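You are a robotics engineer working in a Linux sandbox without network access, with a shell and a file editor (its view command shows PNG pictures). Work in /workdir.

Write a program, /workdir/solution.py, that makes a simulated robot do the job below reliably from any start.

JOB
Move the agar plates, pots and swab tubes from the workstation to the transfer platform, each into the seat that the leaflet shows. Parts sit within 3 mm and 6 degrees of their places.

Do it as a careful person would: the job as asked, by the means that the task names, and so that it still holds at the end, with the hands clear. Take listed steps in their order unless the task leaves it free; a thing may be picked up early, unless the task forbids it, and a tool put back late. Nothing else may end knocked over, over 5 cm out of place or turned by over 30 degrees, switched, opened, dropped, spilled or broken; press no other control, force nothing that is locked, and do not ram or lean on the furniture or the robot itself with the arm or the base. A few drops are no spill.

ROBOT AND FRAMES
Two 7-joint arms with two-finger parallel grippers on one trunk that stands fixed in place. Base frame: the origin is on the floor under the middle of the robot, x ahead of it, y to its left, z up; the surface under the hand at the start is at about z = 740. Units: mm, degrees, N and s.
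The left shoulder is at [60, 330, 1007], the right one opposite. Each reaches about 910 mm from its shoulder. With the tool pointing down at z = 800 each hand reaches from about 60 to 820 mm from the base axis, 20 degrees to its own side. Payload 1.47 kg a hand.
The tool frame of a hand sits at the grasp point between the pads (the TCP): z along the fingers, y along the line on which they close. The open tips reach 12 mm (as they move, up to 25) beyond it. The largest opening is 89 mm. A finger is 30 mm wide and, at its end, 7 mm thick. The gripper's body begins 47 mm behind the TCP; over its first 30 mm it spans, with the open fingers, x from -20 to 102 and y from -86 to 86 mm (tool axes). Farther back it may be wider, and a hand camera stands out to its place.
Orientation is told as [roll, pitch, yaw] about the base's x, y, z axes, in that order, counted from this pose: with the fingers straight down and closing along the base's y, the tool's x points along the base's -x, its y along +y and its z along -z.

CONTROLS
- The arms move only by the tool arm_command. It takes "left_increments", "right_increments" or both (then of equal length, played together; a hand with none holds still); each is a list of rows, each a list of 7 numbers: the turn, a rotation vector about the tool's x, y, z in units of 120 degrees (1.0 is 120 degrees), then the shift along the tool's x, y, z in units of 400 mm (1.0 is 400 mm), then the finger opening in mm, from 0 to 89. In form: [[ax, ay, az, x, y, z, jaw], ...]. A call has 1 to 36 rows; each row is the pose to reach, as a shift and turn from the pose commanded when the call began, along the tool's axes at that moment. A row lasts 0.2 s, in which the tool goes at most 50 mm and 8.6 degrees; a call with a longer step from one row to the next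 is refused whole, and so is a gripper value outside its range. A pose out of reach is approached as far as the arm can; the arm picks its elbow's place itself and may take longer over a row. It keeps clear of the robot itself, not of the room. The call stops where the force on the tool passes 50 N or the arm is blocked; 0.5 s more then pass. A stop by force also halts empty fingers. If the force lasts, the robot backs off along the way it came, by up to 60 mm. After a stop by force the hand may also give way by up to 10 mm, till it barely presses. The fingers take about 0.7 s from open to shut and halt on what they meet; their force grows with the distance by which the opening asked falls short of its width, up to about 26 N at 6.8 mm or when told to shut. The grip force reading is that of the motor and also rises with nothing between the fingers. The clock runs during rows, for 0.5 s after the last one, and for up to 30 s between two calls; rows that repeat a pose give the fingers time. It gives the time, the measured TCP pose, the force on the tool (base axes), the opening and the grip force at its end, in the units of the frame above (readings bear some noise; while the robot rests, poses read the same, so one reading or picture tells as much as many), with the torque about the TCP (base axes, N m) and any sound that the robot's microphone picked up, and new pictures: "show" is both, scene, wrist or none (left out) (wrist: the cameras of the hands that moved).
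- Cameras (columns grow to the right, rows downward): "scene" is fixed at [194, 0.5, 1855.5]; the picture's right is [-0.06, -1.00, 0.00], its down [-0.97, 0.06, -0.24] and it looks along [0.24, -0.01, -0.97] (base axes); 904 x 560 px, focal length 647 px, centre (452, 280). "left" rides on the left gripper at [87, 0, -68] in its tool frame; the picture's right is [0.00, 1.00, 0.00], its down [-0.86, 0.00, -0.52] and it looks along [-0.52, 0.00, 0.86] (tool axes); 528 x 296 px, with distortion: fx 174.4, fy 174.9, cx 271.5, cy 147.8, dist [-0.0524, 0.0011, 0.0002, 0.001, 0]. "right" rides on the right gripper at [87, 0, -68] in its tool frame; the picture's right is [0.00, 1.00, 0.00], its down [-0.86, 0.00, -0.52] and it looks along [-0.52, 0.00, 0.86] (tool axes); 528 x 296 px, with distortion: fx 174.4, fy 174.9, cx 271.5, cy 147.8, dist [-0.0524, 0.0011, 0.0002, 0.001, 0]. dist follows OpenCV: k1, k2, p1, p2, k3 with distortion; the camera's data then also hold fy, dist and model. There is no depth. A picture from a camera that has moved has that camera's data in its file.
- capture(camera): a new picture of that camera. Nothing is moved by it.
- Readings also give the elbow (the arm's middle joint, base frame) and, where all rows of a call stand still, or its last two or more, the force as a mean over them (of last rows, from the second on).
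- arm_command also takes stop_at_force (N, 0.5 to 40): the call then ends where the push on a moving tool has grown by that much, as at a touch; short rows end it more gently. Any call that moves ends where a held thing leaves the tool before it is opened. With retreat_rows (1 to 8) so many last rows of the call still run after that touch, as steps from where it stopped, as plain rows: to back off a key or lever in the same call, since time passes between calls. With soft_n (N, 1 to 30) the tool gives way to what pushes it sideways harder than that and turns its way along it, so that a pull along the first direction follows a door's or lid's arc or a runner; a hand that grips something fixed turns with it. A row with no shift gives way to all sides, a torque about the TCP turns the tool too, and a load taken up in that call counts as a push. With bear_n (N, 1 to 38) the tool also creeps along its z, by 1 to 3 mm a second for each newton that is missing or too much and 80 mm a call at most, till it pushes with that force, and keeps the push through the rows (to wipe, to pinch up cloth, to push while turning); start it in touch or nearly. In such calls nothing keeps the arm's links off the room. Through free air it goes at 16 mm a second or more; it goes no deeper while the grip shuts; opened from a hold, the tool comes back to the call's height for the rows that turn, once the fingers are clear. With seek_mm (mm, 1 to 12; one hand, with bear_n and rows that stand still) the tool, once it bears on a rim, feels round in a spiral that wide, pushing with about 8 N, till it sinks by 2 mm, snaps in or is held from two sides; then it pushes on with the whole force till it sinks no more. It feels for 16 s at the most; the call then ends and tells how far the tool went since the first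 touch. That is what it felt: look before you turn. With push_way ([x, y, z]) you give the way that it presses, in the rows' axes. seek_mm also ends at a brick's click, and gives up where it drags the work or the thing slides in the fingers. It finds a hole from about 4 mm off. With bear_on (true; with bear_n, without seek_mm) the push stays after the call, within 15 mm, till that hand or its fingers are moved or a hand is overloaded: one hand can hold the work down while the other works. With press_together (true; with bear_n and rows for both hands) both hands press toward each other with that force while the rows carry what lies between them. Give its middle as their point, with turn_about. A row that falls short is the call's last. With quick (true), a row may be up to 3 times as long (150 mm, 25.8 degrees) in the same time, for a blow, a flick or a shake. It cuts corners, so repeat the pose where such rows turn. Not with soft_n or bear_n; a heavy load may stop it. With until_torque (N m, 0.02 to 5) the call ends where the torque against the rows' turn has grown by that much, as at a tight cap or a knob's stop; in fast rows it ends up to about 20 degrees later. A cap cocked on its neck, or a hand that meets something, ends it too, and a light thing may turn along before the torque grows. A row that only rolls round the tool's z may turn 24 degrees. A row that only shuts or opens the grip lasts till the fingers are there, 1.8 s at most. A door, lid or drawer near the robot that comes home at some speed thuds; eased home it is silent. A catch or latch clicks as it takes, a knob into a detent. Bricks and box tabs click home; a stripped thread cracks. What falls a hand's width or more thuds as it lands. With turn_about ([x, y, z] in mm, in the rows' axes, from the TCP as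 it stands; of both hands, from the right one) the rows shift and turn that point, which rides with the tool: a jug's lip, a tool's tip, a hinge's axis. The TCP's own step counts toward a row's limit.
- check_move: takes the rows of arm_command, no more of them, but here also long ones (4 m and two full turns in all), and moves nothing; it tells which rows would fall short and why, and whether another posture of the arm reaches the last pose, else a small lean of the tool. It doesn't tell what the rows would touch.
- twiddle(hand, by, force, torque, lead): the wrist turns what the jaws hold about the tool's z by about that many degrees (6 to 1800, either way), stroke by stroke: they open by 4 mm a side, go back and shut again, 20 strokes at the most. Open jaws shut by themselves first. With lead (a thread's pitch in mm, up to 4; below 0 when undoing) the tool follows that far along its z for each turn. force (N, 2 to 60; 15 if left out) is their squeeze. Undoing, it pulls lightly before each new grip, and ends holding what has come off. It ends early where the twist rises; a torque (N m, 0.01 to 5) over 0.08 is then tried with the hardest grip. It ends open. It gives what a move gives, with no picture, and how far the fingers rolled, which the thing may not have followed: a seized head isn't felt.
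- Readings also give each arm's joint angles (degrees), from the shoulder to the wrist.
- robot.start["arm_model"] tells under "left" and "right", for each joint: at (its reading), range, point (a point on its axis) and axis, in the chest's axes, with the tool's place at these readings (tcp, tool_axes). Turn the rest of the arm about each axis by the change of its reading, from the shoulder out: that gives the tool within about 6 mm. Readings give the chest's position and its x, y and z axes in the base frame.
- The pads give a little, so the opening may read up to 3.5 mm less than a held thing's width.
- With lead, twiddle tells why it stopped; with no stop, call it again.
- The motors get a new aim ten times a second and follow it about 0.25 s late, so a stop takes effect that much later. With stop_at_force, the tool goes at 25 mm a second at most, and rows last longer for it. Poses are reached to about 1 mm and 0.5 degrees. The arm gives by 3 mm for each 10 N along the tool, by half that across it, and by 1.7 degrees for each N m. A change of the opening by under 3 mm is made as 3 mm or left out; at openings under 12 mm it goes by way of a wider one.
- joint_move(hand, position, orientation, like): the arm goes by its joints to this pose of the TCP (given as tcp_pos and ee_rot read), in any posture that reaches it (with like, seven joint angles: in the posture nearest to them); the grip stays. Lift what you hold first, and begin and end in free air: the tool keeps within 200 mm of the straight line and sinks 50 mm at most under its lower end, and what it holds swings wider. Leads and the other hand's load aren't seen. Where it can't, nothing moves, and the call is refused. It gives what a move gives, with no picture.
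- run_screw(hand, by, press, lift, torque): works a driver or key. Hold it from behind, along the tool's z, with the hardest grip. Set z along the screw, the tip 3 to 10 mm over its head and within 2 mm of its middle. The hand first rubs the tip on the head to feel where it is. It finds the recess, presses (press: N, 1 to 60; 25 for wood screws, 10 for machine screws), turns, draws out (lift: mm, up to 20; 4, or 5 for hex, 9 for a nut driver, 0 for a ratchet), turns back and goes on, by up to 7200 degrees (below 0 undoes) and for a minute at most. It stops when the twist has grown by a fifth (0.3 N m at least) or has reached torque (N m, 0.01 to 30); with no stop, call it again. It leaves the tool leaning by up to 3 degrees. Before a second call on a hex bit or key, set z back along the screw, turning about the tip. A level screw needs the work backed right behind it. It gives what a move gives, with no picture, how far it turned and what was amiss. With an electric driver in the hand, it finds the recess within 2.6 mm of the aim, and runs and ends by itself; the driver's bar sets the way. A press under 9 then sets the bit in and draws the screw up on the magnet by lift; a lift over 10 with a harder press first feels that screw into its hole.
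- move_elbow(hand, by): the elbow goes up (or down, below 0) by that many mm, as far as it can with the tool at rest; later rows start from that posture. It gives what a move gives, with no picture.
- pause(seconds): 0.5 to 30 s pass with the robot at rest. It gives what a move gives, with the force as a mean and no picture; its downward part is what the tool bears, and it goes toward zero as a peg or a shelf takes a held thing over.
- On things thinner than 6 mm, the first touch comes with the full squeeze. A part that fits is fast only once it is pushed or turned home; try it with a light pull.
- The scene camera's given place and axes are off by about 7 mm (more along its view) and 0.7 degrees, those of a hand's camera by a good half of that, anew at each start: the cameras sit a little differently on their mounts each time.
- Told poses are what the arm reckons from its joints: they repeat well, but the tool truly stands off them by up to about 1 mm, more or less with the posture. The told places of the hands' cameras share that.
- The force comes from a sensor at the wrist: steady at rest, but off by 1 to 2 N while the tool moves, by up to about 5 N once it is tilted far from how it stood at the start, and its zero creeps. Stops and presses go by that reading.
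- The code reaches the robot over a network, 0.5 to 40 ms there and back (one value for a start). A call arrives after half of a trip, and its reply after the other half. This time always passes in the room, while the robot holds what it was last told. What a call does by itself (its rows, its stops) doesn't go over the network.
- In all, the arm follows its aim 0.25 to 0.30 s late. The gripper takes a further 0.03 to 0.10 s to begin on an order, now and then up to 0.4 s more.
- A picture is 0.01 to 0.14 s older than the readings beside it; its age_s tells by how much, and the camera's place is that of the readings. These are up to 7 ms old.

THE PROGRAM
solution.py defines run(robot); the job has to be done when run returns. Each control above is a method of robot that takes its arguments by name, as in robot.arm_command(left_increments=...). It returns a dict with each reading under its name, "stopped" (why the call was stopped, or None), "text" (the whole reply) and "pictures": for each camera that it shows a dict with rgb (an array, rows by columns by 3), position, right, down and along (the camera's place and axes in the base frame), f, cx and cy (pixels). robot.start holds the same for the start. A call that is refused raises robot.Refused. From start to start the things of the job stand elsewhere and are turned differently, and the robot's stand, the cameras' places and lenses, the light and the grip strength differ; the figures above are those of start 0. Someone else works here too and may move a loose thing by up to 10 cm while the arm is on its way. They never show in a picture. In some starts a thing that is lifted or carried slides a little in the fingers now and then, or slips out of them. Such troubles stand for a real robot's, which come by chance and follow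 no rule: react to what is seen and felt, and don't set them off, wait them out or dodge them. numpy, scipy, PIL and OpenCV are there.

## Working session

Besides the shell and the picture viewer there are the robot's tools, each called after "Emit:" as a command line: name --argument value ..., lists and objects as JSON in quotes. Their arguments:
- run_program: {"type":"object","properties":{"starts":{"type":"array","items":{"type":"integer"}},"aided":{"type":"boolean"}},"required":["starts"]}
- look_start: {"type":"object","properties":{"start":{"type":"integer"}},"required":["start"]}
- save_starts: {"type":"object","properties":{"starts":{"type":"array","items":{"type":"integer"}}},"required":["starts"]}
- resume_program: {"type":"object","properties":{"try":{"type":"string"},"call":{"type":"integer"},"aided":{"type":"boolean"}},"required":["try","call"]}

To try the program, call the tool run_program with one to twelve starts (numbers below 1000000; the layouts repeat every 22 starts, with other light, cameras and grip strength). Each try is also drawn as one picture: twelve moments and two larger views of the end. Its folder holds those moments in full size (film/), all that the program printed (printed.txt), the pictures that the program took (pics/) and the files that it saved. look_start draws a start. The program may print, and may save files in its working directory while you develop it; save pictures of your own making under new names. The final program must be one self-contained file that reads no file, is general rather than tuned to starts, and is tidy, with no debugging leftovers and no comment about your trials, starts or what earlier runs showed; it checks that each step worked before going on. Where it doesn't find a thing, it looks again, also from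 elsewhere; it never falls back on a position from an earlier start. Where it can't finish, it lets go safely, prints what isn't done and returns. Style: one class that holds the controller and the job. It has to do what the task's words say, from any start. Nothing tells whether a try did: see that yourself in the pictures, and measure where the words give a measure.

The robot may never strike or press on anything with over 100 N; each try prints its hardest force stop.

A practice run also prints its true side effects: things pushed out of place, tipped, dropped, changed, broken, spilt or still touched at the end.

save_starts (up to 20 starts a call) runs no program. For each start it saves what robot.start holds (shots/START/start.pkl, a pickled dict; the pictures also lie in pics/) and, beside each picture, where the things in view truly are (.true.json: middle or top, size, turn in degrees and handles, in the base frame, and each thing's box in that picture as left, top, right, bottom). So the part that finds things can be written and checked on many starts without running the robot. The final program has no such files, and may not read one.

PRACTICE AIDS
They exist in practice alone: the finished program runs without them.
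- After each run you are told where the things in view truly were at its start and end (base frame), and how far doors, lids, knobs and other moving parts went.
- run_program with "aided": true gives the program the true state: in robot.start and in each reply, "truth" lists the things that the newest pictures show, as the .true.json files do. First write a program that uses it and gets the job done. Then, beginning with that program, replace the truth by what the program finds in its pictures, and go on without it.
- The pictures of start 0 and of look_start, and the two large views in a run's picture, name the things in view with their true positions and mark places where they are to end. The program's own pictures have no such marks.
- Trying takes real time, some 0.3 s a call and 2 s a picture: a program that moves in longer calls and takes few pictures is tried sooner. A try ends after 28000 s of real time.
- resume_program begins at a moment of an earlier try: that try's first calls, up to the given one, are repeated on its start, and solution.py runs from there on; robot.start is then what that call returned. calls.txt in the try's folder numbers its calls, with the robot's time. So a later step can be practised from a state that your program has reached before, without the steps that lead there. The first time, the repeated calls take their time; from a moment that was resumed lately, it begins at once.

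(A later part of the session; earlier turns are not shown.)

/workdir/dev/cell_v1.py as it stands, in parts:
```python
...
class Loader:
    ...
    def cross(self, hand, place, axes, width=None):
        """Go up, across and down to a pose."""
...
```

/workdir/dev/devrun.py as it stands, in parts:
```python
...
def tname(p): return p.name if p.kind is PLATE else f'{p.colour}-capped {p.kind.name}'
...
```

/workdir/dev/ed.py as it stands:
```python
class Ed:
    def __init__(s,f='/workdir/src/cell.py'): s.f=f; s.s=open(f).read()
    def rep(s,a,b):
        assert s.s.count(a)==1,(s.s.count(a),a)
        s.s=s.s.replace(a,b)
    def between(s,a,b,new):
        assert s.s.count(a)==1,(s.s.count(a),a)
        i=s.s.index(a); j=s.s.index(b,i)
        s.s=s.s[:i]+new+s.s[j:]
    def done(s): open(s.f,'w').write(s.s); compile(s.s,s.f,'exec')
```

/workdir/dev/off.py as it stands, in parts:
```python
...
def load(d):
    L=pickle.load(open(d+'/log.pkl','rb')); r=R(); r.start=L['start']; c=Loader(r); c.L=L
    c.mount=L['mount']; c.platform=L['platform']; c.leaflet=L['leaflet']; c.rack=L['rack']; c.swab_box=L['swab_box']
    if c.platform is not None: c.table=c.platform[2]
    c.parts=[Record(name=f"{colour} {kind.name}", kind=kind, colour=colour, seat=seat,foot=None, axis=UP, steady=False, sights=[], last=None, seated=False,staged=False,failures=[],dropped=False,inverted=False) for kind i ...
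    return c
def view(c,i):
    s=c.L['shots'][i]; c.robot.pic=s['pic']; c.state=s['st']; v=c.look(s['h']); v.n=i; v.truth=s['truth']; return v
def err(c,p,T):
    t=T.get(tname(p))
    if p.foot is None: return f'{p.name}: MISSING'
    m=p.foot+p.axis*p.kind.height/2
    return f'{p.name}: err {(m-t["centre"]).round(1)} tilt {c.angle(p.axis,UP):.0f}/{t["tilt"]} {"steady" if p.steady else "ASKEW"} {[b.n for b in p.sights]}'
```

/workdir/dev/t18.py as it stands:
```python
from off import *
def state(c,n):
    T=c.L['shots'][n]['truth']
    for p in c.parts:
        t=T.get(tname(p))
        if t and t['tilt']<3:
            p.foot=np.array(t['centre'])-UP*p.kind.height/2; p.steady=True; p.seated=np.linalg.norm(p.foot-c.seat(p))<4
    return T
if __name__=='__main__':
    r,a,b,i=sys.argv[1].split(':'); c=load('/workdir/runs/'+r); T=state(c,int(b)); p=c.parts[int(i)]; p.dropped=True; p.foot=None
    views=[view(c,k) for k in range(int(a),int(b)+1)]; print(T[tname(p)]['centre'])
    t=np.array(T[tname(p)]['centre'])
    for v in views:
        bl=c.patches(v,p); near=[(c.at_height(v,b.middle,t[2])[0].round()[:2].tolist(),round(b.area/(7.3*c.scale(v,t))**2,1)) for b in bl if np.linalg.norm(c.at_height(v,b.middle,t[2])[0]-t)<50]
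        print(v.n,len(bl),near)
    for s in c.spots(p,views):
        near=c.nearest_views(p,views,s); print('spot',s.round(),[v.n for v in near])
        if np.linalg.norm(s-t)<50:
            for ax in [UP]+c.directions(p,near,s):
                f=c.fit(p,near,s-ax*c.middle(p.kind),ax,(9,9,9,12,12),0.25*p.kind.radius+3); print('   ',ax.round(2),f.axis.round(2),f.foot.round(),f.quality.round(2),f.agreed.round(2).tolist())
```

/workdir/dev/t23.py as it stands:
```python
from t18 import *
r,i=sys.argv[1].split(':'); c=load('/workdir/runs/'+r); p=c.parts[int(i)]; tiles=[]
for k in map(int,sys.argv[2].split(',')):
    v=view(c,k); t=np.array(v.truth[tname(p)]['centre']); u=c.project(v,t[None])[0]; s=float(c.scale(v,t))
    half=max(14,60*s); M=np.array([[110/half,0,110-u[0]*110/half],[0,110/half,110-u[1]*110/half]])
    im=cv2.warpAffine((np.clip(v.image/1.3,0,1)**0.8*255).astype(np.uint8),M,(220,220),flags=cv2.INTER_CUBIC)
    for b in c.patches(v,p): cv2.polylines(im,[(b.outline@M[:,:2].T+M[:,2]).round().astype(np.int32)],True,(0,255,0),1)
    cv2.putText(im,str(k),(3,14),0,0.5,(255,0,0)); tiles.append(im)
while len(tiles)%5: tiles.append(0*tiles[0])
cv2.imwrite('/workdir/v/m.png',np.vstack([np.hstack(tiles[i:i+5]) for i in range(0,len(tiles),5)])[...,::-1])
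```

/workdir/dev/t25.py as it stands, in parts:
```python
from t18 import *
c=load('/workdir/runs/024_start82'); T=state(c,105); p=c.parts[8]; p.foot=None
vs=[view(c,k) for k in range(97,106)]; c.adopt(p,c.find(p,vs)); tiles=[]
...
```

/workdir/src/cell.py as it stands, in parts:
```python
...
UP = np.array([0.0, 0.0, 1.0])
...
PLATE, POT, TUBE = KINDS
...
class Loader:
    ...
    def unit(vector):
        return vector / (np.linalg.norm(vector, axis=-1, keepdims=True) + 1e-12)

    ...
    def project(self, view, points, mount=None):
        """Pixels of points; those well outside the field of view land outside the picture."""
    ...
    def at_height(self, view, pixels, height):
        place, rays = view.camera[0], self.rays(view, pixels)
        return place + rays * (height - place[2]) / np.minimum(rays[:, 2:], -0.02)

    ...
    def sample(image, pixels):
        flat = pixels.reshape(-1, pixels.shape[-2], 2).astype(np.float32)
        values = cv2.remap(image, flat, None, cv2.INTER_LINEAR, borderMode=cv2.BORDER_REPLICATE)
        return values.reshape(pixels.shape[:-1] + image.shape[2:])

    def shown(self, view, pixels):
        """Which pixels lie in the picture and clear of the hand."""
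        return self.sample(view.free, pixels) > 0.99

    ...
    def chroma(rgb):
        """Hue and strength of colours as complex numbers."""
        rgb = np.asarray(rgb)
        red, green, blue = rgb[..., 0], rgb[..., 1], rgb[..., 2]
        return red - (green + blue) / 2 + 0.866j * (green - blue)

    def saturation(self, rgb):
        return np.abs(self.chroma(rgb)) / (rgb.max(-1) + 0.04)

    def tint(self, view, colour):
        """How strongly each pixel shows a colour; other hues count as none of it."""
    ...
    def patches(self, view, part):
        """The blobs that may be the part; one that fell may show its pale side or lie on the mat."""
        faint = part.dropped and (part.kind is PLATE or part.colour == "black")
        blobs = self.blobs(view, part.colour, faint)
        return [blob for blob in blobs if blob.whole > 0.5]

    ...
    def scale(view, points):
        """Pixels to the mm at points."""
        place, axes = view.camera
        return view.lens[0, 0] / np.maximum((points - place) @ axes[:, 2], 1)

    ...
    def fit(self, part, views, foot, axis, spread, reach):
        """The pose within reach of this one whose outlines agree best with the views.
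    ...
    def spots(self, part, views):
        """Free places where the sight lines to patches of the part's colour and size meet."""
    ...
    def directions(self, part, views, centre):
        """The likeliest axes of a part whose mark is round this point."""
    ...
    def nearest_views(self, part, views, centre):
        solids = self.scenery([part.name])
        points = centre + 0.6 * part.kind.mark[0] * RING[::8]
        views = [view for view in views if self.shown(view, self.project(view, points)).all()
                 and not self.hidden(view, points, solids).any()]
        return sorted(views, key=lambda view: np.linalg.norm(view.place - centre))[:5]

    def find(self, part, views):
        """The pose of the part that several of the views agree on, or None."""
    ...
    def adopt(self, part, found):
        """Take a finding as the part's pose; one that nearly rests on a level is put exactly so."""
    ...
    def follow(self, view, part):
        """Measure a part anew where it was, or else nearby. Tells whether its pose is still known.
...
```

```bash
cd /workdir/dev; paste -d' ' /tmp/old.txt <(cut -d'|' -f2 /tmp/new.txt | sed 's/^/ ||/') | sed 's/_start/:/' | cut -c1-150
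```

```text
024:76 48 52 green [39, 186, 11] tilt 84 | 2 [0.87 0.91] 1.7   || 2 [0.86 0.9 ] 1.7 
024:76 58 64 black [265, 315, 7] tilt 89 | 5 [0.63 0.61] 1.8   || 5 [0.62 0.78] 3.2 
024:76 67 72 black [265, 315, 7] tilt 89 | 3 [0.82 0.71] 0.5   || 3 [0.83 0.84] 0.6 
024:76 73 77 black [265, 315, 7] tilt 89 | 3 [0.84 0.69] 0.5   || 3 [0.82 0.83] 0.5 
024:76 80 84 pink [-157, -148, 7] tilt 89 | 2 [0.94 0.81] 1.1   || 2 [0.94 0.86] 1.3 
024:76 90 95 black [265, 315, 7] tilt 89 | 3 [0.82 0.72] 0.5   || 3 [0.83 0.81] 0.5 
024:76 96 101 black [265, 315, 7] tilt 89 | 3 [0.84 0.66] 0.5   || 3 [0.85 0.77] 0.5 
024:76 102 107 black [265, 315, 7] tilt 89 | 3 [0.78 0.71] 0.6   || 3 [0.78 0.81] 0.5 
024:76 110 115 black [265, 315, 7] tilt 89 | 3 [0.84 0.77] 0.5   || 3 [0.86 0.81] 0.5 
024:76 116 120 black [265, 315, 7] tilt 89 | 3 [0.69 0.71] 0.5   || 3 [0.69 0.81] 0.7 
024:76 121 126 black [265, 315, 7] tilt 89 | 3 [0.8  0.65] 0.7   || 3 [0.79 0.81] 0.7 
024:77 57 62 black [173, 331, 48] tilt 0 | 3 [0.9  0.29] 0.8   || 3 [0.9 0.2] 0.8 
024:77 68 72 pink [14, 191, 11] tilt 84 | 2 [0.9 0.9] 1.5   || 2 [0.9 0.9] 1.5 
024:78 55 60 green [174, 284, 49] tilt 0 | 3 [0.96 0.25] 0.3   || 3 [0.95 0.23] 0.3 
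024:78 69 73 pink [-48, 179, 11] tilt 93 | 2 [0.89 0.58] 2.0   || 2 [0.89 0.65] 1.3 
024:79 64 79 black [114, 274, 13] tilt 89 | 4 [0.6  0.69] 0.5   || 4 [0.6  0.79] 0.6 
024:80 61 65 black [-23, -88, 99] tilt 0 | 2 [0.9  0.73] 1.6   || 2 [0.9  0.78] 1.6 
024:80 71 75 pink [38, 185, 7] tilt 89 | 2 [0.84 0.88] 1.4   || 2 [0.84 0.89] 1.5 
024:80 76 80 pink [38, 185, 7] tilt 89 | 2 [0.79 0.91] 0.9   || 2 [0.79 0.9 ] 0.9 
024:80 81 85 pink [38, 185, 7] tilt 89 | 2 [0.8  0.87] 0.8   || 2 [0.8  0.87] 0.8 
024:80 88 92 pink [38, 185, 7] tilt 89 | 2 [0.83 0.9 ] 0.8   || 2 [0.83 0.91] 0.8 
024:80 93 97 pink [38, 185, 7] tilt 89 | 2 [0.79 0.89] 0.9   || 2 [0.79 0.9 ] 0.8 
024:80 98 102 pink [38, 185, 7] tilt 89 | 2 [0.8  0.91] 0.7   || 2 [0.8  0.91] 0.7 
024:80 105 109 pink [38, 185, 7] tilt 89 | 2 [0.8 0.9] 1.0   || 2 [0.81 0.9 ] 1.0 
024:80 110 114 pink [38, 185, 7] tilt 89 | 2 [0.81 0.91] 1.0   || 2 [0.8 0.9] 0.9 
024:80 115 119 pink [38, 185, 7] tilt 89 | 2 [0.81 0.85] 1.3   || 2 [0.81 0.87] 1.1 
024:81 47 51 green [94, 183, 7] tilt 89 | 2 [0.95 0.61] 1.8   || 2 [0.95 0.91] 1.8 
024:81 52 56 green [94, 183, 7] tilt 89 | 2 [0.96 0.59] 1.9   || 2 [0.96 0.92] 1.8 
024:81 57 61 green [94, 183, 7] tilt 89 | 2 [0.96 0.63] 1.7   || 2 [0.96 0.93] 1.9 
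024:81 64 65 black [-226, 41, 7] tilt 89 | None None NONE  || None None NONE
024:81 74 88 pink [-176, 414, 7] tilt 89 | None None NONE  || None None NONE
024:81 96 105 green [102, 168, 7] tilt 89 | 2 None NONE  || 2 [0.96 0.77] 1.8 
024:81 107 111 green [102, 168, 7] tilt 89 | 2 [0.91 0.  ] 51.0 BAD  || 2 None NONE
024:81 113 117 green [102, 168, 7] tilt 89 | 2 [0.83 0.  ] 44.2 BAD  || 2 [0.93 0.76] 2.0 
024:81 120 124 green [102, 168, 7] tilt 89 | 2 [0.9 0. ] 51.0 BAD  || 2 [0.9  0.78] 1.9 
024:81 128 132 green [102, 168, 7] tilt 89 | 2 [0.84 0.  ] 46.7 BAD  || 2 [0.94 0.85] 2.1 
024:81 136 140 green [102, 168, 7] tilt 89 | 2 [0.94 0.45] 2.2   || 2 [0.93 0.79] 1.8 
024:81 141 159 green [102, 168, 7] tilt 89 | 2 None NONE  || 2 [0.97 0.64] 1.7 
024:81 160 164 green [102, 168, 7] tilt 89 | 2 [0.88 0.  ] 41.5 BAD  || 2 [0.93 0.77] 1.7 
024:81 170 174 green [102, 168, 7] tilt 89 | 2 [0.89 0.  ] 51.2 BAD  || 2 None NONE
024:81 178 182 green [102, 168, 7] tilt 89 | 2 [0.83 0.  ] 44.7 BAD  || 2 [0.93 0.74] 2.0 
024:81 185 189 green [102, 168, 7] tilt 89 | 2 [0.95 0.37] 2.3   || 2 [0.93 0.88] 2.0 
024:81 190 200 green [102, 168, 7] tilt 89 | 2 None NONE  || 2 [0.95 0.76] 1.7 
024:82 46 51 green [141, 246, 13] tilt 89 | 3 [0.86 0.78] 1.9   || 3 [0.86 0.78] 1.9 
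024:82 61 89 black [83, 273, 13] tilt 89 | 6 None NONE  || 6 None NONE
024:82 90 96 black [83, 273, 13] tilt 89 | None None NONE  || None None NONE
024:82 97 105 black [83, 273, 13] tilt 89 | 6 [0.48 0.49] 2.6   || 6 [0.49 0.49] 2.8 
024:82 107 111 black [83, 273, 13] tilt 89 | 2 [0.63 0.73] 1.4   || 2 [0.62 0.73] 1.4 
024:82 113 121 black [83, 273, 13] tilt 89 | 2 [0.68 0.78] 2.2   || 2 [0.69 0.77] 2.0 
024:82 123 127 black [83, 273, 13] tilt 89 | 2 [0.61 0.69] 2.3   || 2 [0.6  0.68] 2.4 
026:85 63 66 pink [-160, -57, 7] tilt 89 | 2 [0.9  0.57] 0.6   || 2 [0.88 0.88] 0.5 
026:85 75 103 pink [-20, 231, -733] tilt 89 | None None NONE  || None None NONE
026:85 104 132 pink [-20, 231, -733] tilt 89 | None None NONE  || None None NONE
026:85 135 141 black [-18, -71, 75] tilt 89 | 3 [0.62 0.61] 6.1 BAD  || 4 [0.68 0.52] 4.2 BAD
026:85 150 178 black [-340, 108, -687] tilt 89 | None None NONE  || None None NONE
026:85 179 207 black [-340, 108, -687] tilt 89 | None None NONE  || None None NONE
026:85 210 214 green [-9, 155, 99] tilt 0 | 2 [0.98 0.33] 1.4   || 2 [0.98 0.45] 1.4 
026:85 220 248 green [-467, 427, -733] tilt 89 | None None NONE  || None None NONE
026:85 249 277 green [-467, 427, -733] tilt 89 | None None NONE  || None None NONE
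026:89 64 68 pink [-19, -12, 75] tilt 89 | None None NONE  || 2 [0.89 0.81] 2.2 
026:89 74 75 pink [-191, -114, 7] tilt 89 | 2 [0.87 0.75] 1.1   || 2 [0.88 0.94] 0.8 
026:89 84 88 pink [-14, -1, 99] tilt 0 | 2 [0.96 0.33] 1.1   || 2 [0.96 0.37] 1.1 
026:89 94 98 pink [-11, 32, 74] tilt 90 | 3 None NONE  || 2 [0.8  0.77] 1.5 
026:89 104 107 pink [-86, -356, 7] tilt 89 | 2 [0.94 0.93] 1.0   || 2 [0.93 0.93] 1.0 
026:89 116 144 pink [-850, -146, -733] tilt 89 | None None NONE  || None None NONE
026:89 145 173 pink [-850, -146, -733] tilt 89 | None None NONE  || None None NONE
026:89 176 204 black [-12, 67, 75] tilt 89 | None None NONE  || None None NONE
026:89 205 232 black [-12, 67, 75] tilt 89 | None None NONE  || None None NONE
026:89 235 239 green [-6, -50, 75] tilt 88 | 2 [0.87 0.85] 0.6   || 2 [0.88 0.84] 0.7 
026:90 70 74 pink [-68, -176, 7] tilt 89 | 2 [0.89 0.  ] 50.1 BAD  || 2 [0.84 0.9 ] 1.1 
026:90 76 80 pink [-68, -176, 7] tilt 89 | 2 [0.89 0.  ] 50.4 BAD  || 2 [0.87 0.88] 0.8 
026:90 82 86 pink [-68, -176, 7] tilt 89 | 2 [0.91 0.  ] 50.4 BAD  || 2 [0.85 0.91] 1.1 
026:90 89 93 pink [-68, -176, 7] tilt 89 | 2 [0.91 0.  ] 50.5 BAD  || 2 [0.89 0.87] 0.9 
026:90 96 100 pink [-68, -176, 7] tilt 89 | 2 [0.91 0.  ] 50.8 BAD  || 2 [0.86 0.89] 0.9 
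026:90 104 108 pink [-68, -176, 7] tilt 89 | 2 [0.91 0.  ] 51.5 BAD  || 2 [0.83 0.91] 1.2 
026:90 113 117 pink [-68, -176, 7] tilt 89 | 2 [0.89 0.  ] 50.5 BAD  || 2 [0.89 0.85] 0.9 
026:90 123 128 black [-16, 111, 110] tilt 0 | None None NONE  || 3 [0.88 0.17] 3.3 
026:90 135 139 black [-15, -80, 99] tilt 0 | 2 [0.93 0.21] 0.8   || 2 [0.94 0.36] 0.8 
026:90 145 159 black [76, 164, 7] tilt 89 | 12 [0.7  0.81] 0.8   || 12 [0.71 0.95] 0.8 
026:90 160 174 black [76, 164, 7] tilt 89 | 12 [0.69 0.  ] 53.1 BAD  || 12 [0.66 0.94] 0.3 
026:90 177 181 green [1, 183, 42] tilt 40 | 2 [0.92 0.94] 0.4   || 2 [0.92 0.95] 0.3 
026:90 190 209 green [-335, -74, 7] tilt 89 | None None NONE  || 9 [0.88 0.92] 1.8 
026:90 215 219 green [-111, -260, 7] tilt 89 | 2 [0.94 0.55] 0.7   || 2 [0.93 0.86] 0.6 
026:91 62 66 pink [-16, -86, 99] tilt 0 | 2 [0.95 0.25] 1.1   || 2 [0.95 0.31] 1.1 
026:91 72 100 pink [-486, 2, -733] tilt 89 | None None NONE  || None None NONE
026:91 101 129 pink [-486, 2, -733] tilt 89 | None None NONE  || None None NONE
026:91 132 137 black [68, 211, 48] tilt 0 | 3 [0.95 0.24] 0.5   || 3 [0.95 0.25] 0.5 
026:91 143 171 black [-1028, 234, -733] tilt 89 | None None NONE  || None None NONE
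026:91 172 203 black [-1028, 234, -733] tilt 89 | 3 None NONE  || None None NONE
026:91 206 210 green [-139, 38, 7] tilt 89 | 2 [0.94 0.76] 1.0   || 2 [0.94 0.89] 0.8 
026:91 216 219 green [-185, -12, 7] tilt 89 | 2 [0.8  0.87] 0.6   || 2 [0.81 0.93] 0.6 
026:91 225 229 green [-183, 13, 7] tilt 89 | 2 [0.9  0.88] 1.2   || 2 [0.9  0.92] 1.3 
```

```bash
cd /workdir/dev; python t18.py 024_start82:90:96:8 | cut -c1-250; python t23.py 024_start82:8 61,62,63,64,65,90,91,92,93,94,95,96,97,98,99
```

```text
[640.0, 89.0, 753.0]
90 11 [([637.0, 79.0], np.float64(15.0))]
91 8 []
92 16 [([665.0, 88.0], np.float64(2.4)), ([616.0, 69.0], np.float64(11.1))]
93 19 [([667.0, 90.0], np.float64(1.8)), ([638.0, 74.0], np.float64(1.9)), ([614.0, 74.0], np.float64(7.1))]
94 15 [([662.0, 90.0], np.float64(1.0)), ([619.0, 70.0], np.float64(10.1))]
95 15 [([607.0, 65.0], np.float64(5.2))]
96 27 [([610.0, 66.0], np.float64(7.0))]
spot [640. -92. 818.] [96, 95, 94, 92]
spot [ 633. -149.  819.] [94, 92]
spot [ 644. -157.  812.] [94]
spot [ 675. -144.  769.] []
spot [ 690. -150.  782.] []
spot [668.  91. 749.] [91, 94, 93, 90, 92]
    [0. 0. 1.] [0.15 0.21 0.97] [658.  72. 678.] [0.31 0.  ] [[0.29, 0.24, 0.27, 0.34, 0.2], [0.0, 0.0, 0.0, 0.0, 0.0]]
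    [ 0.32 -0.27 -0.91] [ 0.35 -0.34 -0.87] [644. 113. 815.] [0.22 0.2 ] [[0.19, 0.21, 0.21, 0.22, 0.13], [0.32, 0.03, 0.54, 0.07, 0.01]]
    [-0.82  0.39 -0.42] [-0.82  0.41 -0.4 ] [732.  59. 780.] [0.2  0.04] [[0.15, 0.1, 0.2, 0.25, 0.23], [0.03, 0.03, 0.04, 0.03, 0.03]]
    [-0.92 -0.19 -0.34] [-0.94 -0.22 -0.26] [737. 105. 775.] [0.23 0.13] [[0.23, 0.22, 0.26, 0.23, 0.23], [0.11, 0.11, 0.12, 0.07, 0.16]]
spot [639. -33. 812.] [94, 90, 91, 93]
spot [607.  63. 756.] [95, 94, 96, 91, 93]
    [0. 0. 1.] [-0.27  0.14  0.95] [629.  52. 684.] [0.21 0.  ] [[0.18, 0.06, 0.43, 0.18, 0.12], [0.0, 0.0, 0.0, 0.0, 0.0]]
    [-0.81 -0.58 -0.09] [-0.82 -0.58  0.04] [674. 109. 755.] [0.28 0.44] [[0.11, 0.08, 0.47, 0.27, 0.27], [0.0, 0.59, 0.0, 0.3, 0.43]]
    [ 0.34  0.   -0.94] [ 0.4   0.03 -0.92] [580.  61. 825.] [0.21 0.08] [[0.15, 0.05, 0.4, 0.2, 0.13], [0.0, 0.29, 0.0, 0.0, 0.08]]
    [-0.38  0.19 -0.91] [-0.36  0.16 -0.92] [634.  51. 827.] [0.14 0.03] [[0.01, 0.14, 0.45, 0.0, 0.03], [0.0, 0.0, 0.0, 0.0, 0.09]]
```

View /workdir/v/m.png

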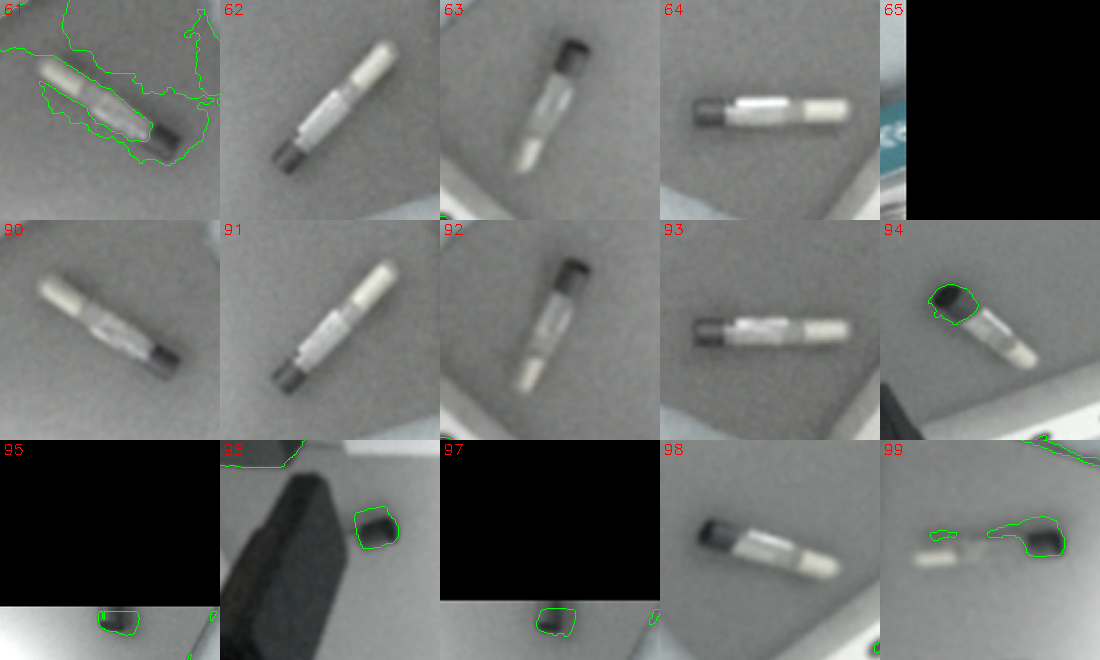

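```bash
cd /workdir/dev; cp ../src/cell.py cell_v5.py; cat > /tmp/e.py <<'EOF'
from ed import Ed
e=Ed()
e.rep('''    def middle(kind):
        """How far the middle of the mark is from the foot."""
        return (kind.mark[1] + kind.mark[2]) / 2
''','''    def middle(mark):
        """How far the middle of a coloured cylinder is from the part's foot."""
        return (mark[1] + mark[2]) / 2
''')
e.s=e.s.replace('self.middle(kind)','self.middle(kind.mark)').replace('self.middle(part.kind)','self.middle(part.kind.mark)')
e.rep('''    def patches(self, view, part):
        """The blobs that may be the part; one that fell may show its pale side or lie on the mat."""
        faint = part.dropped and (part.kind is PLATE or part.colour == "black")
        blobs = self.blobs(view, part.colour, faint)
        return [blob for blob in blobs if blob.whole > 0.5]
''','''    def patches(self, view, part, colour):
        """The blobs that may be the part; one that fell may show its pale side or lie on the mat."""
        faint = part.dropped and (part.kind is PLATE or colour == "black")
        return [blob for blob in self.blobs(view, colour, faint) if blob.whole > 0.5]
''')
e.rep('''    def spots(self, part, views):
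        """Free places where the sight lines to patches of the part's colour and size meet."""
        blobs = [blob for view in views for blob in self.patches(view, part)]
        if len(blobs) < 2:
            return []
        radius = part.kind.mark[0]
''','''    def spots(self, part, views, colour, mark):
        """Free places where the sight lines to patches of a mark's colour and size meet."""
        blobs = [blob for view in views for blob in self.patches(view, part, colour)]
        if len(blobs) < 2:
            return []
        radius = max(mark[0], (mark[2] - mark[1]) / 3.5)
''')
e.rep("usual = np.array([self.middle(part.kind.mark), part.kind.radius])","usual = np.array([self.middle(mark), part.kind.radius])")
e.rep('''    def directions(self, part, views, centre):
        """The likeliest axes of a part whose mark is round this point."""''','''    def directions(self, part, views, centre, middle):
        """The likeliest axes of a part, given the point on it that is so far from its foot."""''')
e.rep("feet = centre - axes * self.middle(kind.mark)","feet = centre - axes * middle")
e.rep('''    def find(self, part, views):
        """The pose of the part that several of the views agree on, or None."""
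        kind, best = part.kind, None
''','''    def find(self, part, views):
        """The pose of the part that several of the views agree on, or None.

        A tube that has been dropped is also looked for by its filling.
        """
        marks = self.marks(part)[:2 if part.kind is TUBE and part.dropped else 1]
        return next(filter(None, (self.find_by(part, views, *mark) for mark in marks)), None)

    def find_by(self, part, views, colour, mark):
        kind, middle, best = part.kind, self.middle(mark), None
''')
e.rep("for centre in self.spots(part, views):","for centre in self.spots(part, views, colour, mark):")
e.rep('''            for axis in [UP] + self.directions(part, near, centre) if len(near) > 1 else ():
                found = self.fit(part, near, centre - axis * self.middle(kind.mark), axis,
                                 (9, 9, 9, 12, 12), 0.25 * kind.radius + 3)''','''            for axis in [UP] + self.directions(part, near, centre, middle) if len(near) > 1 else ():
                found = self.fit(part, near, centre - axis * middle, axis, (9, 9, 9, 12, 12),
                                 0.25 * kind.radius + 3)''')
e.rep("for blob in self.patches(view, part):","for blob in self.patches(view, part, part.colour):")
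e.done()
EOF
PYTHONPATH=. python /tmp/e.py; cat > t31.py <<'EOF'
from t18 import *
r,a,b,i=sys.argv[1].split(':'); c=load('/workdir/runs/'+r); T=state(c,int(b)); p=c.parts[int(i)]; p.dropped=True; p.foot=None
views=[view(c,k) for k in range(int(a),int(b)+1)]; t=np.array(T[tname(p)]['centre']); print(t)
colour,mark=c.marks(p)[1]
for v in views:
    bl=c.patches(v,p,colour); near=[(c.at_height(v,b.middle,t[2])[0].round()[:2].tolist(),round(float(b.area/(6.6*c.scale(v,t))**2),1)) for b in bl if np.linalg.norm(c.at_height(v,b.middle,t[2])[0]-t)<50]
    print(v.n,len(bl),near)
for s in c.spots(p,views,colour,mark):
    near=c.nearest_views(p,views,s); print('spot',s.round(),[v.n for v in near])
    if np.linalg.norm(s-t)<50:
        for ax in c.directions(p,near,s,c.middle(mark)):
            f=c.fit(p,near,s-ax*c.middle(mark),ax,(9,9,9,12,12),0.25*p.kind.radius+3); print('   ',ax.round(2),f.axis.round(2),f.foot.round(),f.quality.round(2),f.agreed.round(2).tolist())
EOF
for a in 024_start82:90:93:8 024_start82:61:64:8 026_start89:176:179:8 024_start76:58:61:8 024_start79:64:67:8; do python t31.py $a | cut -c1-200; done
```

```text
[640.  89. 753.]
90 6 [([667.0, 100.0], 6.6)]
91 8 [([664.0, 103.0], 7.7)]
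92 14 [([666.0, 102.0], 4.1)]
93 9 [([666.0, 103.0], 6.3)]
spot [667. 103. 751.] [91, 93, 90, 92]
    [-0.82 -0.57  0.  ] [-0.81 -0.59 -0.01] [678. 110. 753.] [0.33 0.7 ] [[0.31, 0.35, 0.39, 0.27], [0.76, 0.74, 0.82, 0.49]]
    [ 0.8   0.34 -0.5 ] [ 0.85  0.36 -0.37] [654.  97. 758.] [0.   0.75] [[0.0, 0.0, 0.0, 0.0], [0.77, 0.79, 0.84, 0.6]]
    [-0.8  -0.33 -0.5 ] [-0.74 -0.35 -0.57] [677. 108. 759.] [0.   0.69] [[0.0, 0.0, 0.0, 0.0], [0.76, 0.76, 0.82, 0.42]]
spot [725.  56. 774.] []
spot [622. -75. 865.] [92, 93]
spot [709.  53. 805.] [91, 90, 93, 92]
spot [722.  47. 785.] [90, 93, 92]
[640.  89. 753.]
61 8 [([667.0, 101.0], 6.8)]
62 6 [([666.0, 102.0], 8.0)]
63 19 [([667.0, 103.0], 4.7)]
64 7 [([666.0, 103.0], 5.7)]
spot [666. 102. 754.] [62, 64, 61, 63]
    [-0.82 -0.57  0.  ] [-0.8  -0.59 -0.07] [678. 110. 754.] [0.36 0.66] [[0.32, 0.39, 0.39, 0.35], [0.64, 0.8, 0.49, 0.72]]
    [-0.8  -0.33 -0.5 ] [-0.86 -0.3  -0.4 ] [679. 107. 757.] [0.   0.73] [[0.0, 0.0, 0.0, 0.0], [0.72, 0.82, 0.56, 0.81]]
    [ 0.82  0.   -0.57] [ 0.86  0.18 -0.47] [654. 100. 760.] [0.   0.73] [[0.0, 0.0, 0.0, 0.0], [0.71, 0.89, 0.62, 0.71]]
spot [568. -44. 828.] [63, 61, 64, 62]
spot [724.  58. 776.] []
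spot [715.  63. 790.] [62, 61, 64, 63]
[ 544. -167.  815.]
176 6 [([549.0, -179.0], 0.9)]
177 17 [([550.0, -178.0], 0.5)]
178 9 [([556.0, -129.0], 29.0), ([549.0, -172.0], 0.7)]
179 8 [([547.0, -124.0], 46.5)]
spot [ 548. -177.  822.] [177, 176, 179, 178]
    [ 0.94 -0.22  0.26] [ 0.96 -0.23  0.17] [ 533. -175.  824.] [0.13 0.08] [[0.09, 0.01, 0.18, 0.23], [0.18, 0.0, 0.01, 0.11]]
    [0.94 0.34 0.09] [0.92 0.38 0.11] [ 533. -184.  818.] [0.16 0.15] [[0.2, 0.13, 0.27, 0.02], [0.15, 0.15, 0.18, 0.1]]
    [ 0.93 -0.14 -0.34] [ 0.95 -0.09 -0.29] [ 534. -177.  828.] [0.18 0.06] [[0.18, 0.2, 0.11, 0.21], [0.16, 0.02, 0.03, 0.04]]
[872.  81. 747.]
58 57 []
59 36 [([849.0, 67.0], 6.6)]
60 45 [([852.0, 69.0], 4.9)]
61 69 [([850.0, 67.0], 5.6)]
spot [848.  67. 750.] [59, 61, 60]
    [0.82 0.57 0.  ] [0.82 0.57 0.09] [837.  59. 746.] [0.63 0.75] [[0.58, 0.64, 0.16], [0.84, 0.73, 0.69]]
    [-0.96 -0.27  0.09] [-0.95 -0.32  0.01] [863.  71. 746.] [0.   0.73] [[0.0, 0.0, 0.0], [0.8, 0.75, 0.64]]
    [0.11 0.56 0.82] [0.18 0.59 0.79] [846.  58. 736.] [0.27 0.75] [[0.33, 0.32, 0.0], [0.8, 0.72, 0.73]]
spot [744. 210. 763.] [61, 58, 60]
spot [752. 106. 835.] [59, 61, 58, 60]
spot [760. 105. 764.] []
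spot [788. 209. 761.] [61, 58, 60]
spot [758. 117. 808.] [59, 61, 58, 60]
spot [722. 155. 817.] [61, 58, 60]
spot [758.  46. 754.] [61, 60]
[671.  90. 753.]
64 11 [([691.0, 112.0], 5.6)]
65 9 [([690.0, 111.0], 7.4)]
66 10 [([692.0, 112.0], 4.2)]
67 9 [([691.0, 111.0], 6.5)]
spot [690. 111. 755.] [65, 67, 64, 66]
    [-0.65 -0.74 -0.17] [-0.68 -0.73 -0.07] [700. 121. 754.] [0.59 0.77] [[0.67, 0.56, 0.39, 0.62], [0.91, 0.87, 0.66, 0.63]]
    [ 0.5  -0.28 -0.82] [ 0.38 -0.16 -0.91] [684. 112. 767.] [0.   0.45] [[0.0, 0.0, 0.0, 0.0], [0.28, 0.68, 0.17, 0.66]]
    [-0.35 -0.61  0.71] [-0.35 -0.61  0.71] [697. 120. 743.] [0.25 0.52] [[0.0, 0.18, 0.27, 0.54], [0.65, 0.5, 0.47, 0.45]]
spot [609. -47. 867.] [66, 64, 65, 67]
spot [714.  81. 789.] [65, 64, 67, 66]
spot [712.  54. 808.] [65, 64, 67, 66]
spot [718.  56. 787.] [67, 66]
spot [726.  46. 780.] [66]
spot [646. -68. 782.] []
```

```bash
cd /workdir/dev; grep -E "black swab" ../runs/024_start82/dev.txt | cut -c1-150 | tail -22; cat > t32.py <<'EOF'
from t18 import *
r,ks=sys.argv[1].split(':'); c=load('/workdir/runs/'+r)
foot=np.array(eval(sys.argv[2]),float); ax=c.unit(np.array(eval(sys.argv[3]),float))
side=c.unit(np.cross(UP,ax))
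for k in map(int,ks.split(',')):
    v=view(c,k)
    pts=np.array([foot+ax*75+side*s for s in range(-14,15,2)])
    print(k,'scale %.2f'%c.scale(v,foot),(c.sample(v.image,c.project(v,pts)).max(1)*100).astype(int))
EOF
python t32.py 024_start82:61,62,63,64,106,112,122 "[678,110,753]" "[-0.81,-0.59,0]"
```

```text
[651 1056s cpu217]   SEARCHED 96 black swab tube: err [-110.  -129.4   28.4] tilt 14/89 ASKEW n2 [640.0, 89.0, 753.0]
[651 1056s cpu225] PLAN black swab tube [520. -40. 740.] None
[651 1056s cpu225] SETBACK no way to take the black swab tube was found
[705 1138s cpu233]   SEARCHED 105 black swab tube: err [1.9 0.2 0.1] tilt 89/89 steady n5 [640.0, 89.0, 753.0]
[705 1138s cpu234] PLAN black swab tube [679. 109. 752.] (('right', 60, (76, 15)), 'spin 28 merit 7.4 play 18', 'seat')
[720 1164s cpu235]   sight 106 black swab tube: MISSING
[720 1164s cpu235] SETBACK the black swab tube is not where it was
[759 1212s cpu241]   SEARCHED 111 black swab tube: err [ 1.4 -0.1  0.1] tilt 89/89 steady n5 [640.0, 89.0, 753.0]
[759 1212s cpu242] PLAN black swab tube [679. 109. 752.] (('right', 60, (76, 15)), 'spin 28 merit 3.4 play 18', 'seat')
[774 1236s cpu242]   sight 112 black swab tube: MISSING
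[774 1236s cpu242] SETBACK the black swab tube is not where it was
[844 1337s cpu257]   SEARCHED 121 black swab tube: err [ 2.  -0.2  0.1] tilt 89/89 steady n5 [640.0, 89.0, 753.0]
[844 1337s cpu258] PLAN black swab tube [680. 108. 752.] (('left', 90, (76, 15)), 'spin 27 merit 10.0 play 18', array([390., -71., 748.]))
[846 1346s cpu258]   sight 122 black swab tube: MISSING
[846 1346s cpu258] SETBACK the black swab tube is not where it was
[878 1382s cpu265]   SEARCHED 127 black swab tube: err [2.1 0.3 0.1] tilt 89/89 steady n5 [640.0, 89.0, 753.0]
[878 1382s cpu266] PLAN black swab tube [680. 109. 752.] (('left', 90, (76, 15)), 'spin 28 merit 6.0 play 18', array([390., -71., 748.]))
[880 1389s cpu266]   sight 128 black swab tube: err [2.1 0.3 0.1] tilt 89/89 steady n5
[882 1393s cpu267]   sight 129 black swab tube: err [2.  0.2 0.1] tilt 89/89 steady n5
[899 1418s cpu268] PLAN black swab tube [390. -70. 748.] (('right', 60, (76, 15)), 'spin 283 merit 10.1 play 18', 'seat')
[914 1439s cpu268]   sight 131 black swab tube: err [0.8 0.5 0.6] tilt 90/89 steady n0
[916 1442s cpu268]   sight 132 black swab tube: err [0.9 0.3 0.6] tilt 90/89 steady n0
61 scale 0.68 [36 39 36 28 22 18 21 31 36 37 38 40 43 46 47]
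62 scale 0.78 [35 42 42 36 30 26 29 36 40 43 45 45 47 49 50]
63 scale 0.53 [44 43 37 28 22 20 26 37 42 45 46 48 51 52 53]
64 scale 0.67 [41 50 50 40 31 26 30 39 46 46 46 47 51 53 52]
106 scale 0.78 [33 32 28 25 22 22 32 36 37 40 42 44 45 45 45]
112 scale 0.77 [34 33 30 25 23 24 34 38 39 41 45 46 47 47 48]
122 scale 0.75 [39 40 33 28 24 20 25 35 37 40 45 47 48 50 51]
```

```bash
cd /workdir/dev; cat > /tmp/e.py <<'EOF'
from ed import Ed
e=Ed()
e.between('''            ends = np.clip(3 * (tint''','''            least = 0.016''','''            fade = (tint[:, :-16] - tint[:, 16:]) / (tint[:, :-16] + 0.02)
            contrast = 0.07 * slope / (profile[:, 8:-8].mean(2) + 0.05)
            slope = (np.clip(6 * fade - 0.5, 0, 1) * contrast if colour == "black" else
                     np.clip(3 * fade - 0.5, 0, 1) * np.abs(self.chroma(fall)))
''')
e.done()
EOF
PYTHONPATH=. python /tmp/e.py; for a in 024_start82:90:93:8 024_start82:61:64:8 026_start89:176:179:8 ; do python t31.py $a | grep '^   ' | cut -c1-200; done; cat ev1.py; python t23.py 026_start89:8 176,177,178,179,180,181,182,205,206,207 2>&1 | tail -1
```

```text
    [-0.82 -0.57  0.  ] [-0.81 -0.59 -0.01] [678. 110. 753.] [0.43 0.7 ] [[0.37, 0.41, 0.52, 0.42], [0.75, 0.73, 0.82, 0.49]]
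    [ 0.8   0.34 -0.5 ] [ 0.85  0.36 -0.37] [654.  97. 758.] [0.   0.75] [[0.0, 0.0, 0.0, 0.0], [0.77, 0.79, 0.84, 0.6]]
    [-0.8  -0.33 -0.5 ] [-0.74 -0.35 -0.57] [677. 108. 759.] [0.   0.69] [[0.0, 0.0, 0.0, 0.0], [0.76, 0.76, 0.82, 0.42]]
    [-0.82 -0.57  0.  ] [-0.8  -0.59 -0.07] [678. 110. 754.] [0.43 0.67] [[0.37, 0.46, 0.44, 0.44], [0.65, 0.78, 0.51, 0.72]]
    [-0.8  -0.33 -0.5 ] [-0.86 -0.3  -0.4 ] [679. 107. 757.] [0.   0.73] [[0.0, 0.0, 0.0, 0.0], [0.72, 0.82, 0.56, 0.81]]
    [ 0.82  0.   -0.57] [ 0.86  0.18 -0.47] [654. 100. 760.] [0.   0.73] [[0.0, 0.0, 0.0, 0.0], [0.71, 0.89, 0.62, 0.71]]
    [ 0.94 -0.22  0.26] [ 0.96 -0.23  0.17] [ 533. -175.  824.] [0.15 0.09] [[0.15, 0.0, 0.19, 0.24], [0.2, 0.0, 0.02, 0.12]]
    [0.94 0.34 0.09] [0.92 0.38 0.1 ] [ 533. -184.  818.] [0.19 0.14] [[0.24, 0.15, 0.31, 0.06], [0.16, 0.14, 0.18, 0.1]]
    [ 0.93 -0.14 -0.34] [ 0.96 -0.08 -0.28] [ 534. -178.  825.] [0.2  0.07] [[0.18, 0.22, 0.15, 0.25], [0.18, 0.06, 0.03, 0.0]]
# survey evaluation: python ev1.py run-glob
import glob
from off import *
def good(d):
    try: c=load(d)
    except Exception: return None
    return c if len(c.L['shots'])>18 and c.L['shots'][5].get('truth') and c.rack is not None else None
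def runs(pat):
    for d in sorted(sum((glob.glob('/workdir/runs/'+p) for p in pat.split(',')),[])):
        c=good(d)
        if c: yield d.split('/')[-1],c
if __name__=='__main__':
  for d,c in runs(sys.argv[1]):
    t0=time.time(); views=[view(c,i) for i in range(19)]; T=c.L['shots'][18]['truth']; rack=c.rack; c.rack=None
    c.collect(c.parts[7:],views); n=sum(p.foot is not None for p in c.parts); c.rack=rack; c.collect(c.parts,views); out=[]
    for p in c.parts:
        t=T[tname(p)]
        if p.foot is None: out.append(p.name+' MISSING'); continue
        e=p.foot+p.axis*p.kind.height/2-t['centre']; tilt=c.angle(p.axis,UP)
        if np.abs(e).max()>2 or abs(tilt-t['tilt'])>2 or (t['tilt']>1)==p.steady: out.append(f"{p.name[:9]}{e.round(1)} {tilt:.0f}/{t['tilt']}{'s' if p.steady else 'A'}")
    print(d,n,f'{time.time()-t0:.0f}s',' | '.join(out),flush=True)
TypeError: Loader.patches() missing 1 required positional argument: 'colour'
```

```bash
cd /workdir/dev; sed -i 's/c.patches(v,p)/c.patches(v,p,p.colour)/' t23.py t18.py; cat > t33.py <<'EOF'
from t18 import *
c=load('/workdir/runs/024_start82'); T=state(c,100); p=c.parts[8]; p.dropped=True; p.foot=None
vs=[view(c,k) for k in range(107,112)]; f=c.find(p,vs); c.adopt(p,f); print(err(c,p,T),p.foot,p.axis)
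for k in (106,112,122,128,129):
    v=view(c,k); g=c.fit(p,[v],p.foot,p.axis,(4,4,0,6,0),5); print(k,g.quality.round(2),g.trust,g.shown.T,c.follow(v,p),err(c,p,T))
EOF
python t33.py; python t23.py 026_start89:8 176,177,178,179,180,181,182,205,206,207 2>&1 | tail -1
```

```text
black swab tube: err [ 1.4 -0.   0.1] tilt 89/89 steady [110, 111, 109, 107, 108] [678.89887825 108.95606011 752.31879362] [-0.88255249 -0.46988989  0.01745236]
106 [0.74 0.64] 0.9942498978949563 [[1. 1.]] True black swab tube: err [1.3 0.4 0.1] tilt 89/89 steady [110, 111, 109, 107, 108]
112 [0.74 0.54] 0.9516491979346374 [[1. 1.]] True black swab tube: err [1.2 1.1 0.1] tilt 89/89 steady [110, 111, 109, 107, 108]
122 [0.64 0.54] 0.856444625761601 [[1. 1.]] True black swab tube: err [2.5 0.4 0.1] tilt 89/89 steady [110, 111, 109, 107, 108]
128 [0.62 0.61] 0.862097414017501 [[1. 1.]] True black swab tube: err [1.8 0.2 0.1] tilt 89/89 steady [110, 111, 109, 107, 108]
129 [0.74 0.65] 1.0013675879892694 [[1. 1.]] True black swab tube: err [2.2 0.4 0.1] tilt 89/89 steady [110, 111, 109, 107, 108]
```

View /workdir/v/m.png

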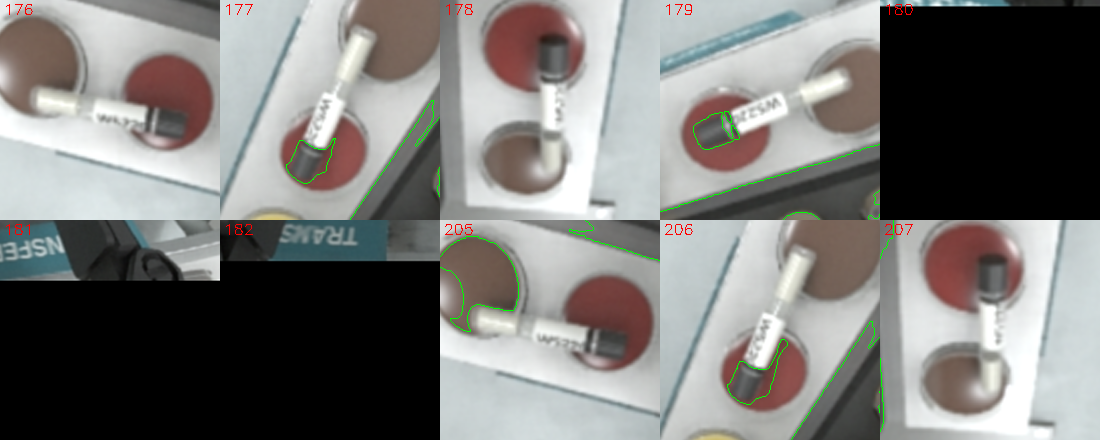

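```bash
cd /workdir/dev; cat > /tmp/e.py <<'EOF'
from ed import Ed
e=Ed()
e.rep('''    def tint(self, view, colour):''','''    def lightness(self, rgb):
        """How far colours are from black; a strong hue counts as light."""
        return rgb.max(-1) + np.maximum(np.abs(self.chroma(rgb)) - 0.05, 0)

    def tint(self, view, colour):''')
e.rep("0.65 - view.image.max(2)","0.65 - self.lightness(view.image)")
e.rep('''        value, saturation, free = view.image.max(2), self.saturation(view.image), view.free.copy()
''','''        value, saturation = self.lightness(view.image), self.saturation(view.image)
        free = view.free.copy()
''')
e.done()
EOF
PYTHONPATH=. python /tmp/e.py; export OMP_NUM_THREADS=1 OPENBLAS_NUM_THREADS=1; (python ev1.py '020*,021*,022*,023*,024*,025*,026*' > /tmp/ev1.txt 2>&1 &) ; timeout 570 python ev2.py '023*,024*,025*,026*' 'black swab' > /tmp/new2.txt 2>&1; sed 's/_start/:/' /tmp/new2.txt
```

```text
024:76 58 64 black [265, 315, 7] tilt 89 | 4 [0.65 0.78] 3.0 
024:76 67 72 black [265, 315, 7] tilt 89 | 2 [0.83 0.81] 0.6 
024:76 73 77 black [265, 315, 7] tilt 89 | 2 [0.83 0.83] 0.5 
024:76 90 95 black [265, 315, 7] tilt 89 | 2 [0.83 0.82] 0.4 
024:76 96 101 black [265, 315, 7] tilt 89 | 2 [0.86 0.8 ] 0.4 
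024:76 102 107 black [265, 315, 7] tilt 89 | 2 [0.8  0.81] 0.5 
024:76 110 115 black [265, 315, 7] tilt 89 | 2 [0.86 0.83] 0.6 
024:76 116 120 black [265, 315, 7] tilt 89 | 2 [0.71 0.81] 0.7 
024:76 121 126 black [265, 315, 7] tilt 89 | 2 [0.8  0.83] 0.8 
024:77 57 62 black [173, 331, 48] tilt 0 | 3 [0.9 0.2] 0.8 
024:79 64 79 black [114, 274, 13] tilt 89 | 2 [0.75 0.79] 0.8 
024:80 61 65 black [-23, -88, 99] tilt 0 | 2 [0.9  0.78] 1.6 
024:81 64 65 black [-226, 41, 7] tilt 89 | 2 [0.77 0.93] 1.2 
024:82 61 89 black [83, 273, 13] tilt 89 | 2 [0.43 0.67] 5.2 BAD
024:82 90 96 black [83, 273, 13] tilt 89 | 3 [0.37 0.69] 4.9 BAD
024:82 97 105 black [83, 273, 13] tilt 89 | 3 [0.64 0.55] 0.3 
024:82 107 111 black [83, 273, 13] tilt 89 | 2 [0.69 0.72] 1.4 
024:82 113 121 black [83, 273, 13] tilt 89 | 2 [0.73 0.77] 2.1 
024:82 123 127 black [83, 273, 13] tilt 89 | 2 [0.69 0.68] 2.4 
026:85 135 141 black [-18, -71, 75] tilt 89 | 3 [0.87 0.52] 1.7 
026:85 150 178 black [-340, 108, -687] tilt 89 | None None NONE
026:85 179 207 black [-340, 108, -687] tilt 89 | None None NONE
026:89 176 204 black [-12, 67, 75] tilt 89 | 3 [0.88 0.41] 4.1 BAD
026:89 205 232 black [-12, 67, 75] tilt 89 | 3 [0.87 0.46] 2.6 
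026:90 123 128 black [-16, 111, 110] tilt 0 | 3 [0.92 0.17] 3.2 
026:90 135 139 black [-15, -80, 99] tilt 0 | 2 [0.94 0.36] 0.8 
026:90 145 159 black [76, 164, 7] tilt 89 | 8 [0.68 0.67] 0.7 
026:90 160 174 black [76, 164, 7] tilt 89 | 12 [0.68 0.95] 0.3 
026:91 132 137 black [68, 211, 48] tilt 0 | 3 [0.95 0.25] 0.5 
026:91 143 171 black [-1028, 234, -733] tilt 89 | None None NONE
026:91 172 203 black [-1028, 234, -733] tilt 89 | None None NONE
```

```bash
cd /workdir; awk 'length>100{print FILENAME":"FNR": "length": "$0}' src/cell.py | cut -d: -f2- ; sleep 200; cat /tmp/ev1.txt
```

```text
91: 102: # Where a part that can roll is carried past the platform's front (x), and how high its foot is there.
167: 102:         return np.array([[1 - k * x * x, -k * x * y, x], [-k * x * y, 1 - k * y * y, y], [-x, -y, z]])
251: 101:                       joints=joints, ok=(slack > 2.5) & (abs(roll) < 163) & (abs(twist) < 75) & bent)
418: 102:             return self.clearance(hand, *self.sweep(hand, [corners[0], *corners], 0.5), balls, solids)
441: 103:             for margin, plumb, rise in product((24, 12), (False, True), (0, 20, 40, 60, 85, 120, 200)):
467: 103:                 points = self.placed(self.platform, [(lane, y, height) for y in sides.clip(-150, 300)])
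688: 102:                 strength = (np.maximum(turned.real, 0) * np.clip(2 - 2 * stray / LEEWAY[colour], 0, 1)
732: 102:                 found.append(Record(view=view, outline=outline, middle=middle, area=area, valid=valid,
742: 103:         """How far a blob is shifted from expected extents, how much larger, and how far off in all."""
745: 103:         *shift, growth = np.linalg.solve(design.T @ design + np.diag([0.01, 0.01, 2]), design.T @ gaps)
884: 101:             if (misfit < 0.16 * expected.mean() and shown[expected_dark].any() and shown.mean() > 0.5
927: 102:         patches = [([(x, y) for x in (66, 108) for y in (-45, -75, -115, -152)], COLOURS["amber"][0]),
995: 101:                              steady=False, seated=False, staged=False, dropped=False, inverted=False)
1014: 103:         spans = [(low[0], max(high[0], low[0] + 110)), (low[1] - 5, high[1] + 5), (self.table, height)]
1030: 101:         """The blobs that may be the part; one that fell may show its pale side or lie on the mat."""
1063: 101:         """Edges near the outline of a coloured cylinder, and the share of it that the view shows."""
1098: 103:             traces = [self.trace(view, *mark, *pose, span, solids) for mark in marks for view in views]
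1104: 105:         shown, agreed = np.transpose([(trace.shown, np.exp(-gaps(x, trace) ** 2 / 2).sum() / trace.count)
1157: 102:         scores = np.where(feet[:, 2] - kind.bore * np.hypot(*axes.T[:2]) > self.table - 9, 0, -np.inf)
1199: 102:                         and (upright or found.quality[-1] > 0.3) and (found.evidence > 0.45).sum() > 1
1455: 102:         return Record(hand=hand, part=part, style=(hand, side, offset), height=width / 2, width=width,
1535: 103:                         kind is not TUBE or self.best_stance(load, self.seat(part), UP, solids, (8,))):
1599: 101:             if put and self.route(hand, self.polar(hand, pick.place + pick.out + 36 * UP, pick.axes),
020_start45 3 32s yellow ag[ 0.7 -0.7 -1.6] 11/8A | red agar [ 0.2  0.3 -1.4] 7/10A
020_start46 3 27s green pot[-1.  -0.5  0. ] 86/86s
020_start48 3 36s red agar [ 0.9  2.3 -0.5] 0/0s | blue pot[0.4 2.9 0. ] 0/0s
020_start50 3 37s green swa[-3.2  0.7 -0.3] 0/0s | pink swab[-3.6  1.2 -0.3] 0/0s
020_start59 3 29s green pot[2.  1.7 0.4] 0/0s
020_start60 3 32s blue pot[-1.7  2.9 -0.2] 0/0s | orange po[ 0.2  2.4 -0.2] 0/0s | green pot[ 0.1  2.5 -0.2] 0/0s | green swa[-0.2  3.1 -0.2] 0/0s
020_start61 3 32s 
020_start62 3 29s green pot[-0.2 -2.3 -0.5] 2/7A
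020_start63 3 28s brown aga[-2.2  0.9 -0.2] 0/0s | blue pot[-3.3  0.3  0.3] 0/0s | orange po[-3.   1.5  0.3] 0/0s | green pot[-1.   4.1  0.3] 0/0s
020_start64 3 42s purple ag[-0.5  0.8 -1.1] 13/10A
021_start58 3 35s 
021_start62 3 42s green pot[-0.3 -1.  -1. ] 5/7A
021_start65 3 34s yellow ag[-0.2 -0.4 -1.2] 10/7A
021_start66 3 40s 
021_start67 3 45s yellow ag[ 1.5 -0.8 -1.7] 11/8A | red agar [ 0.4 -0.4 -0.8] 7/10A
021_start68 3 38s green pot[-0.4 -0.5 -0.6] 86/86s
021_start69 3 32s 
```

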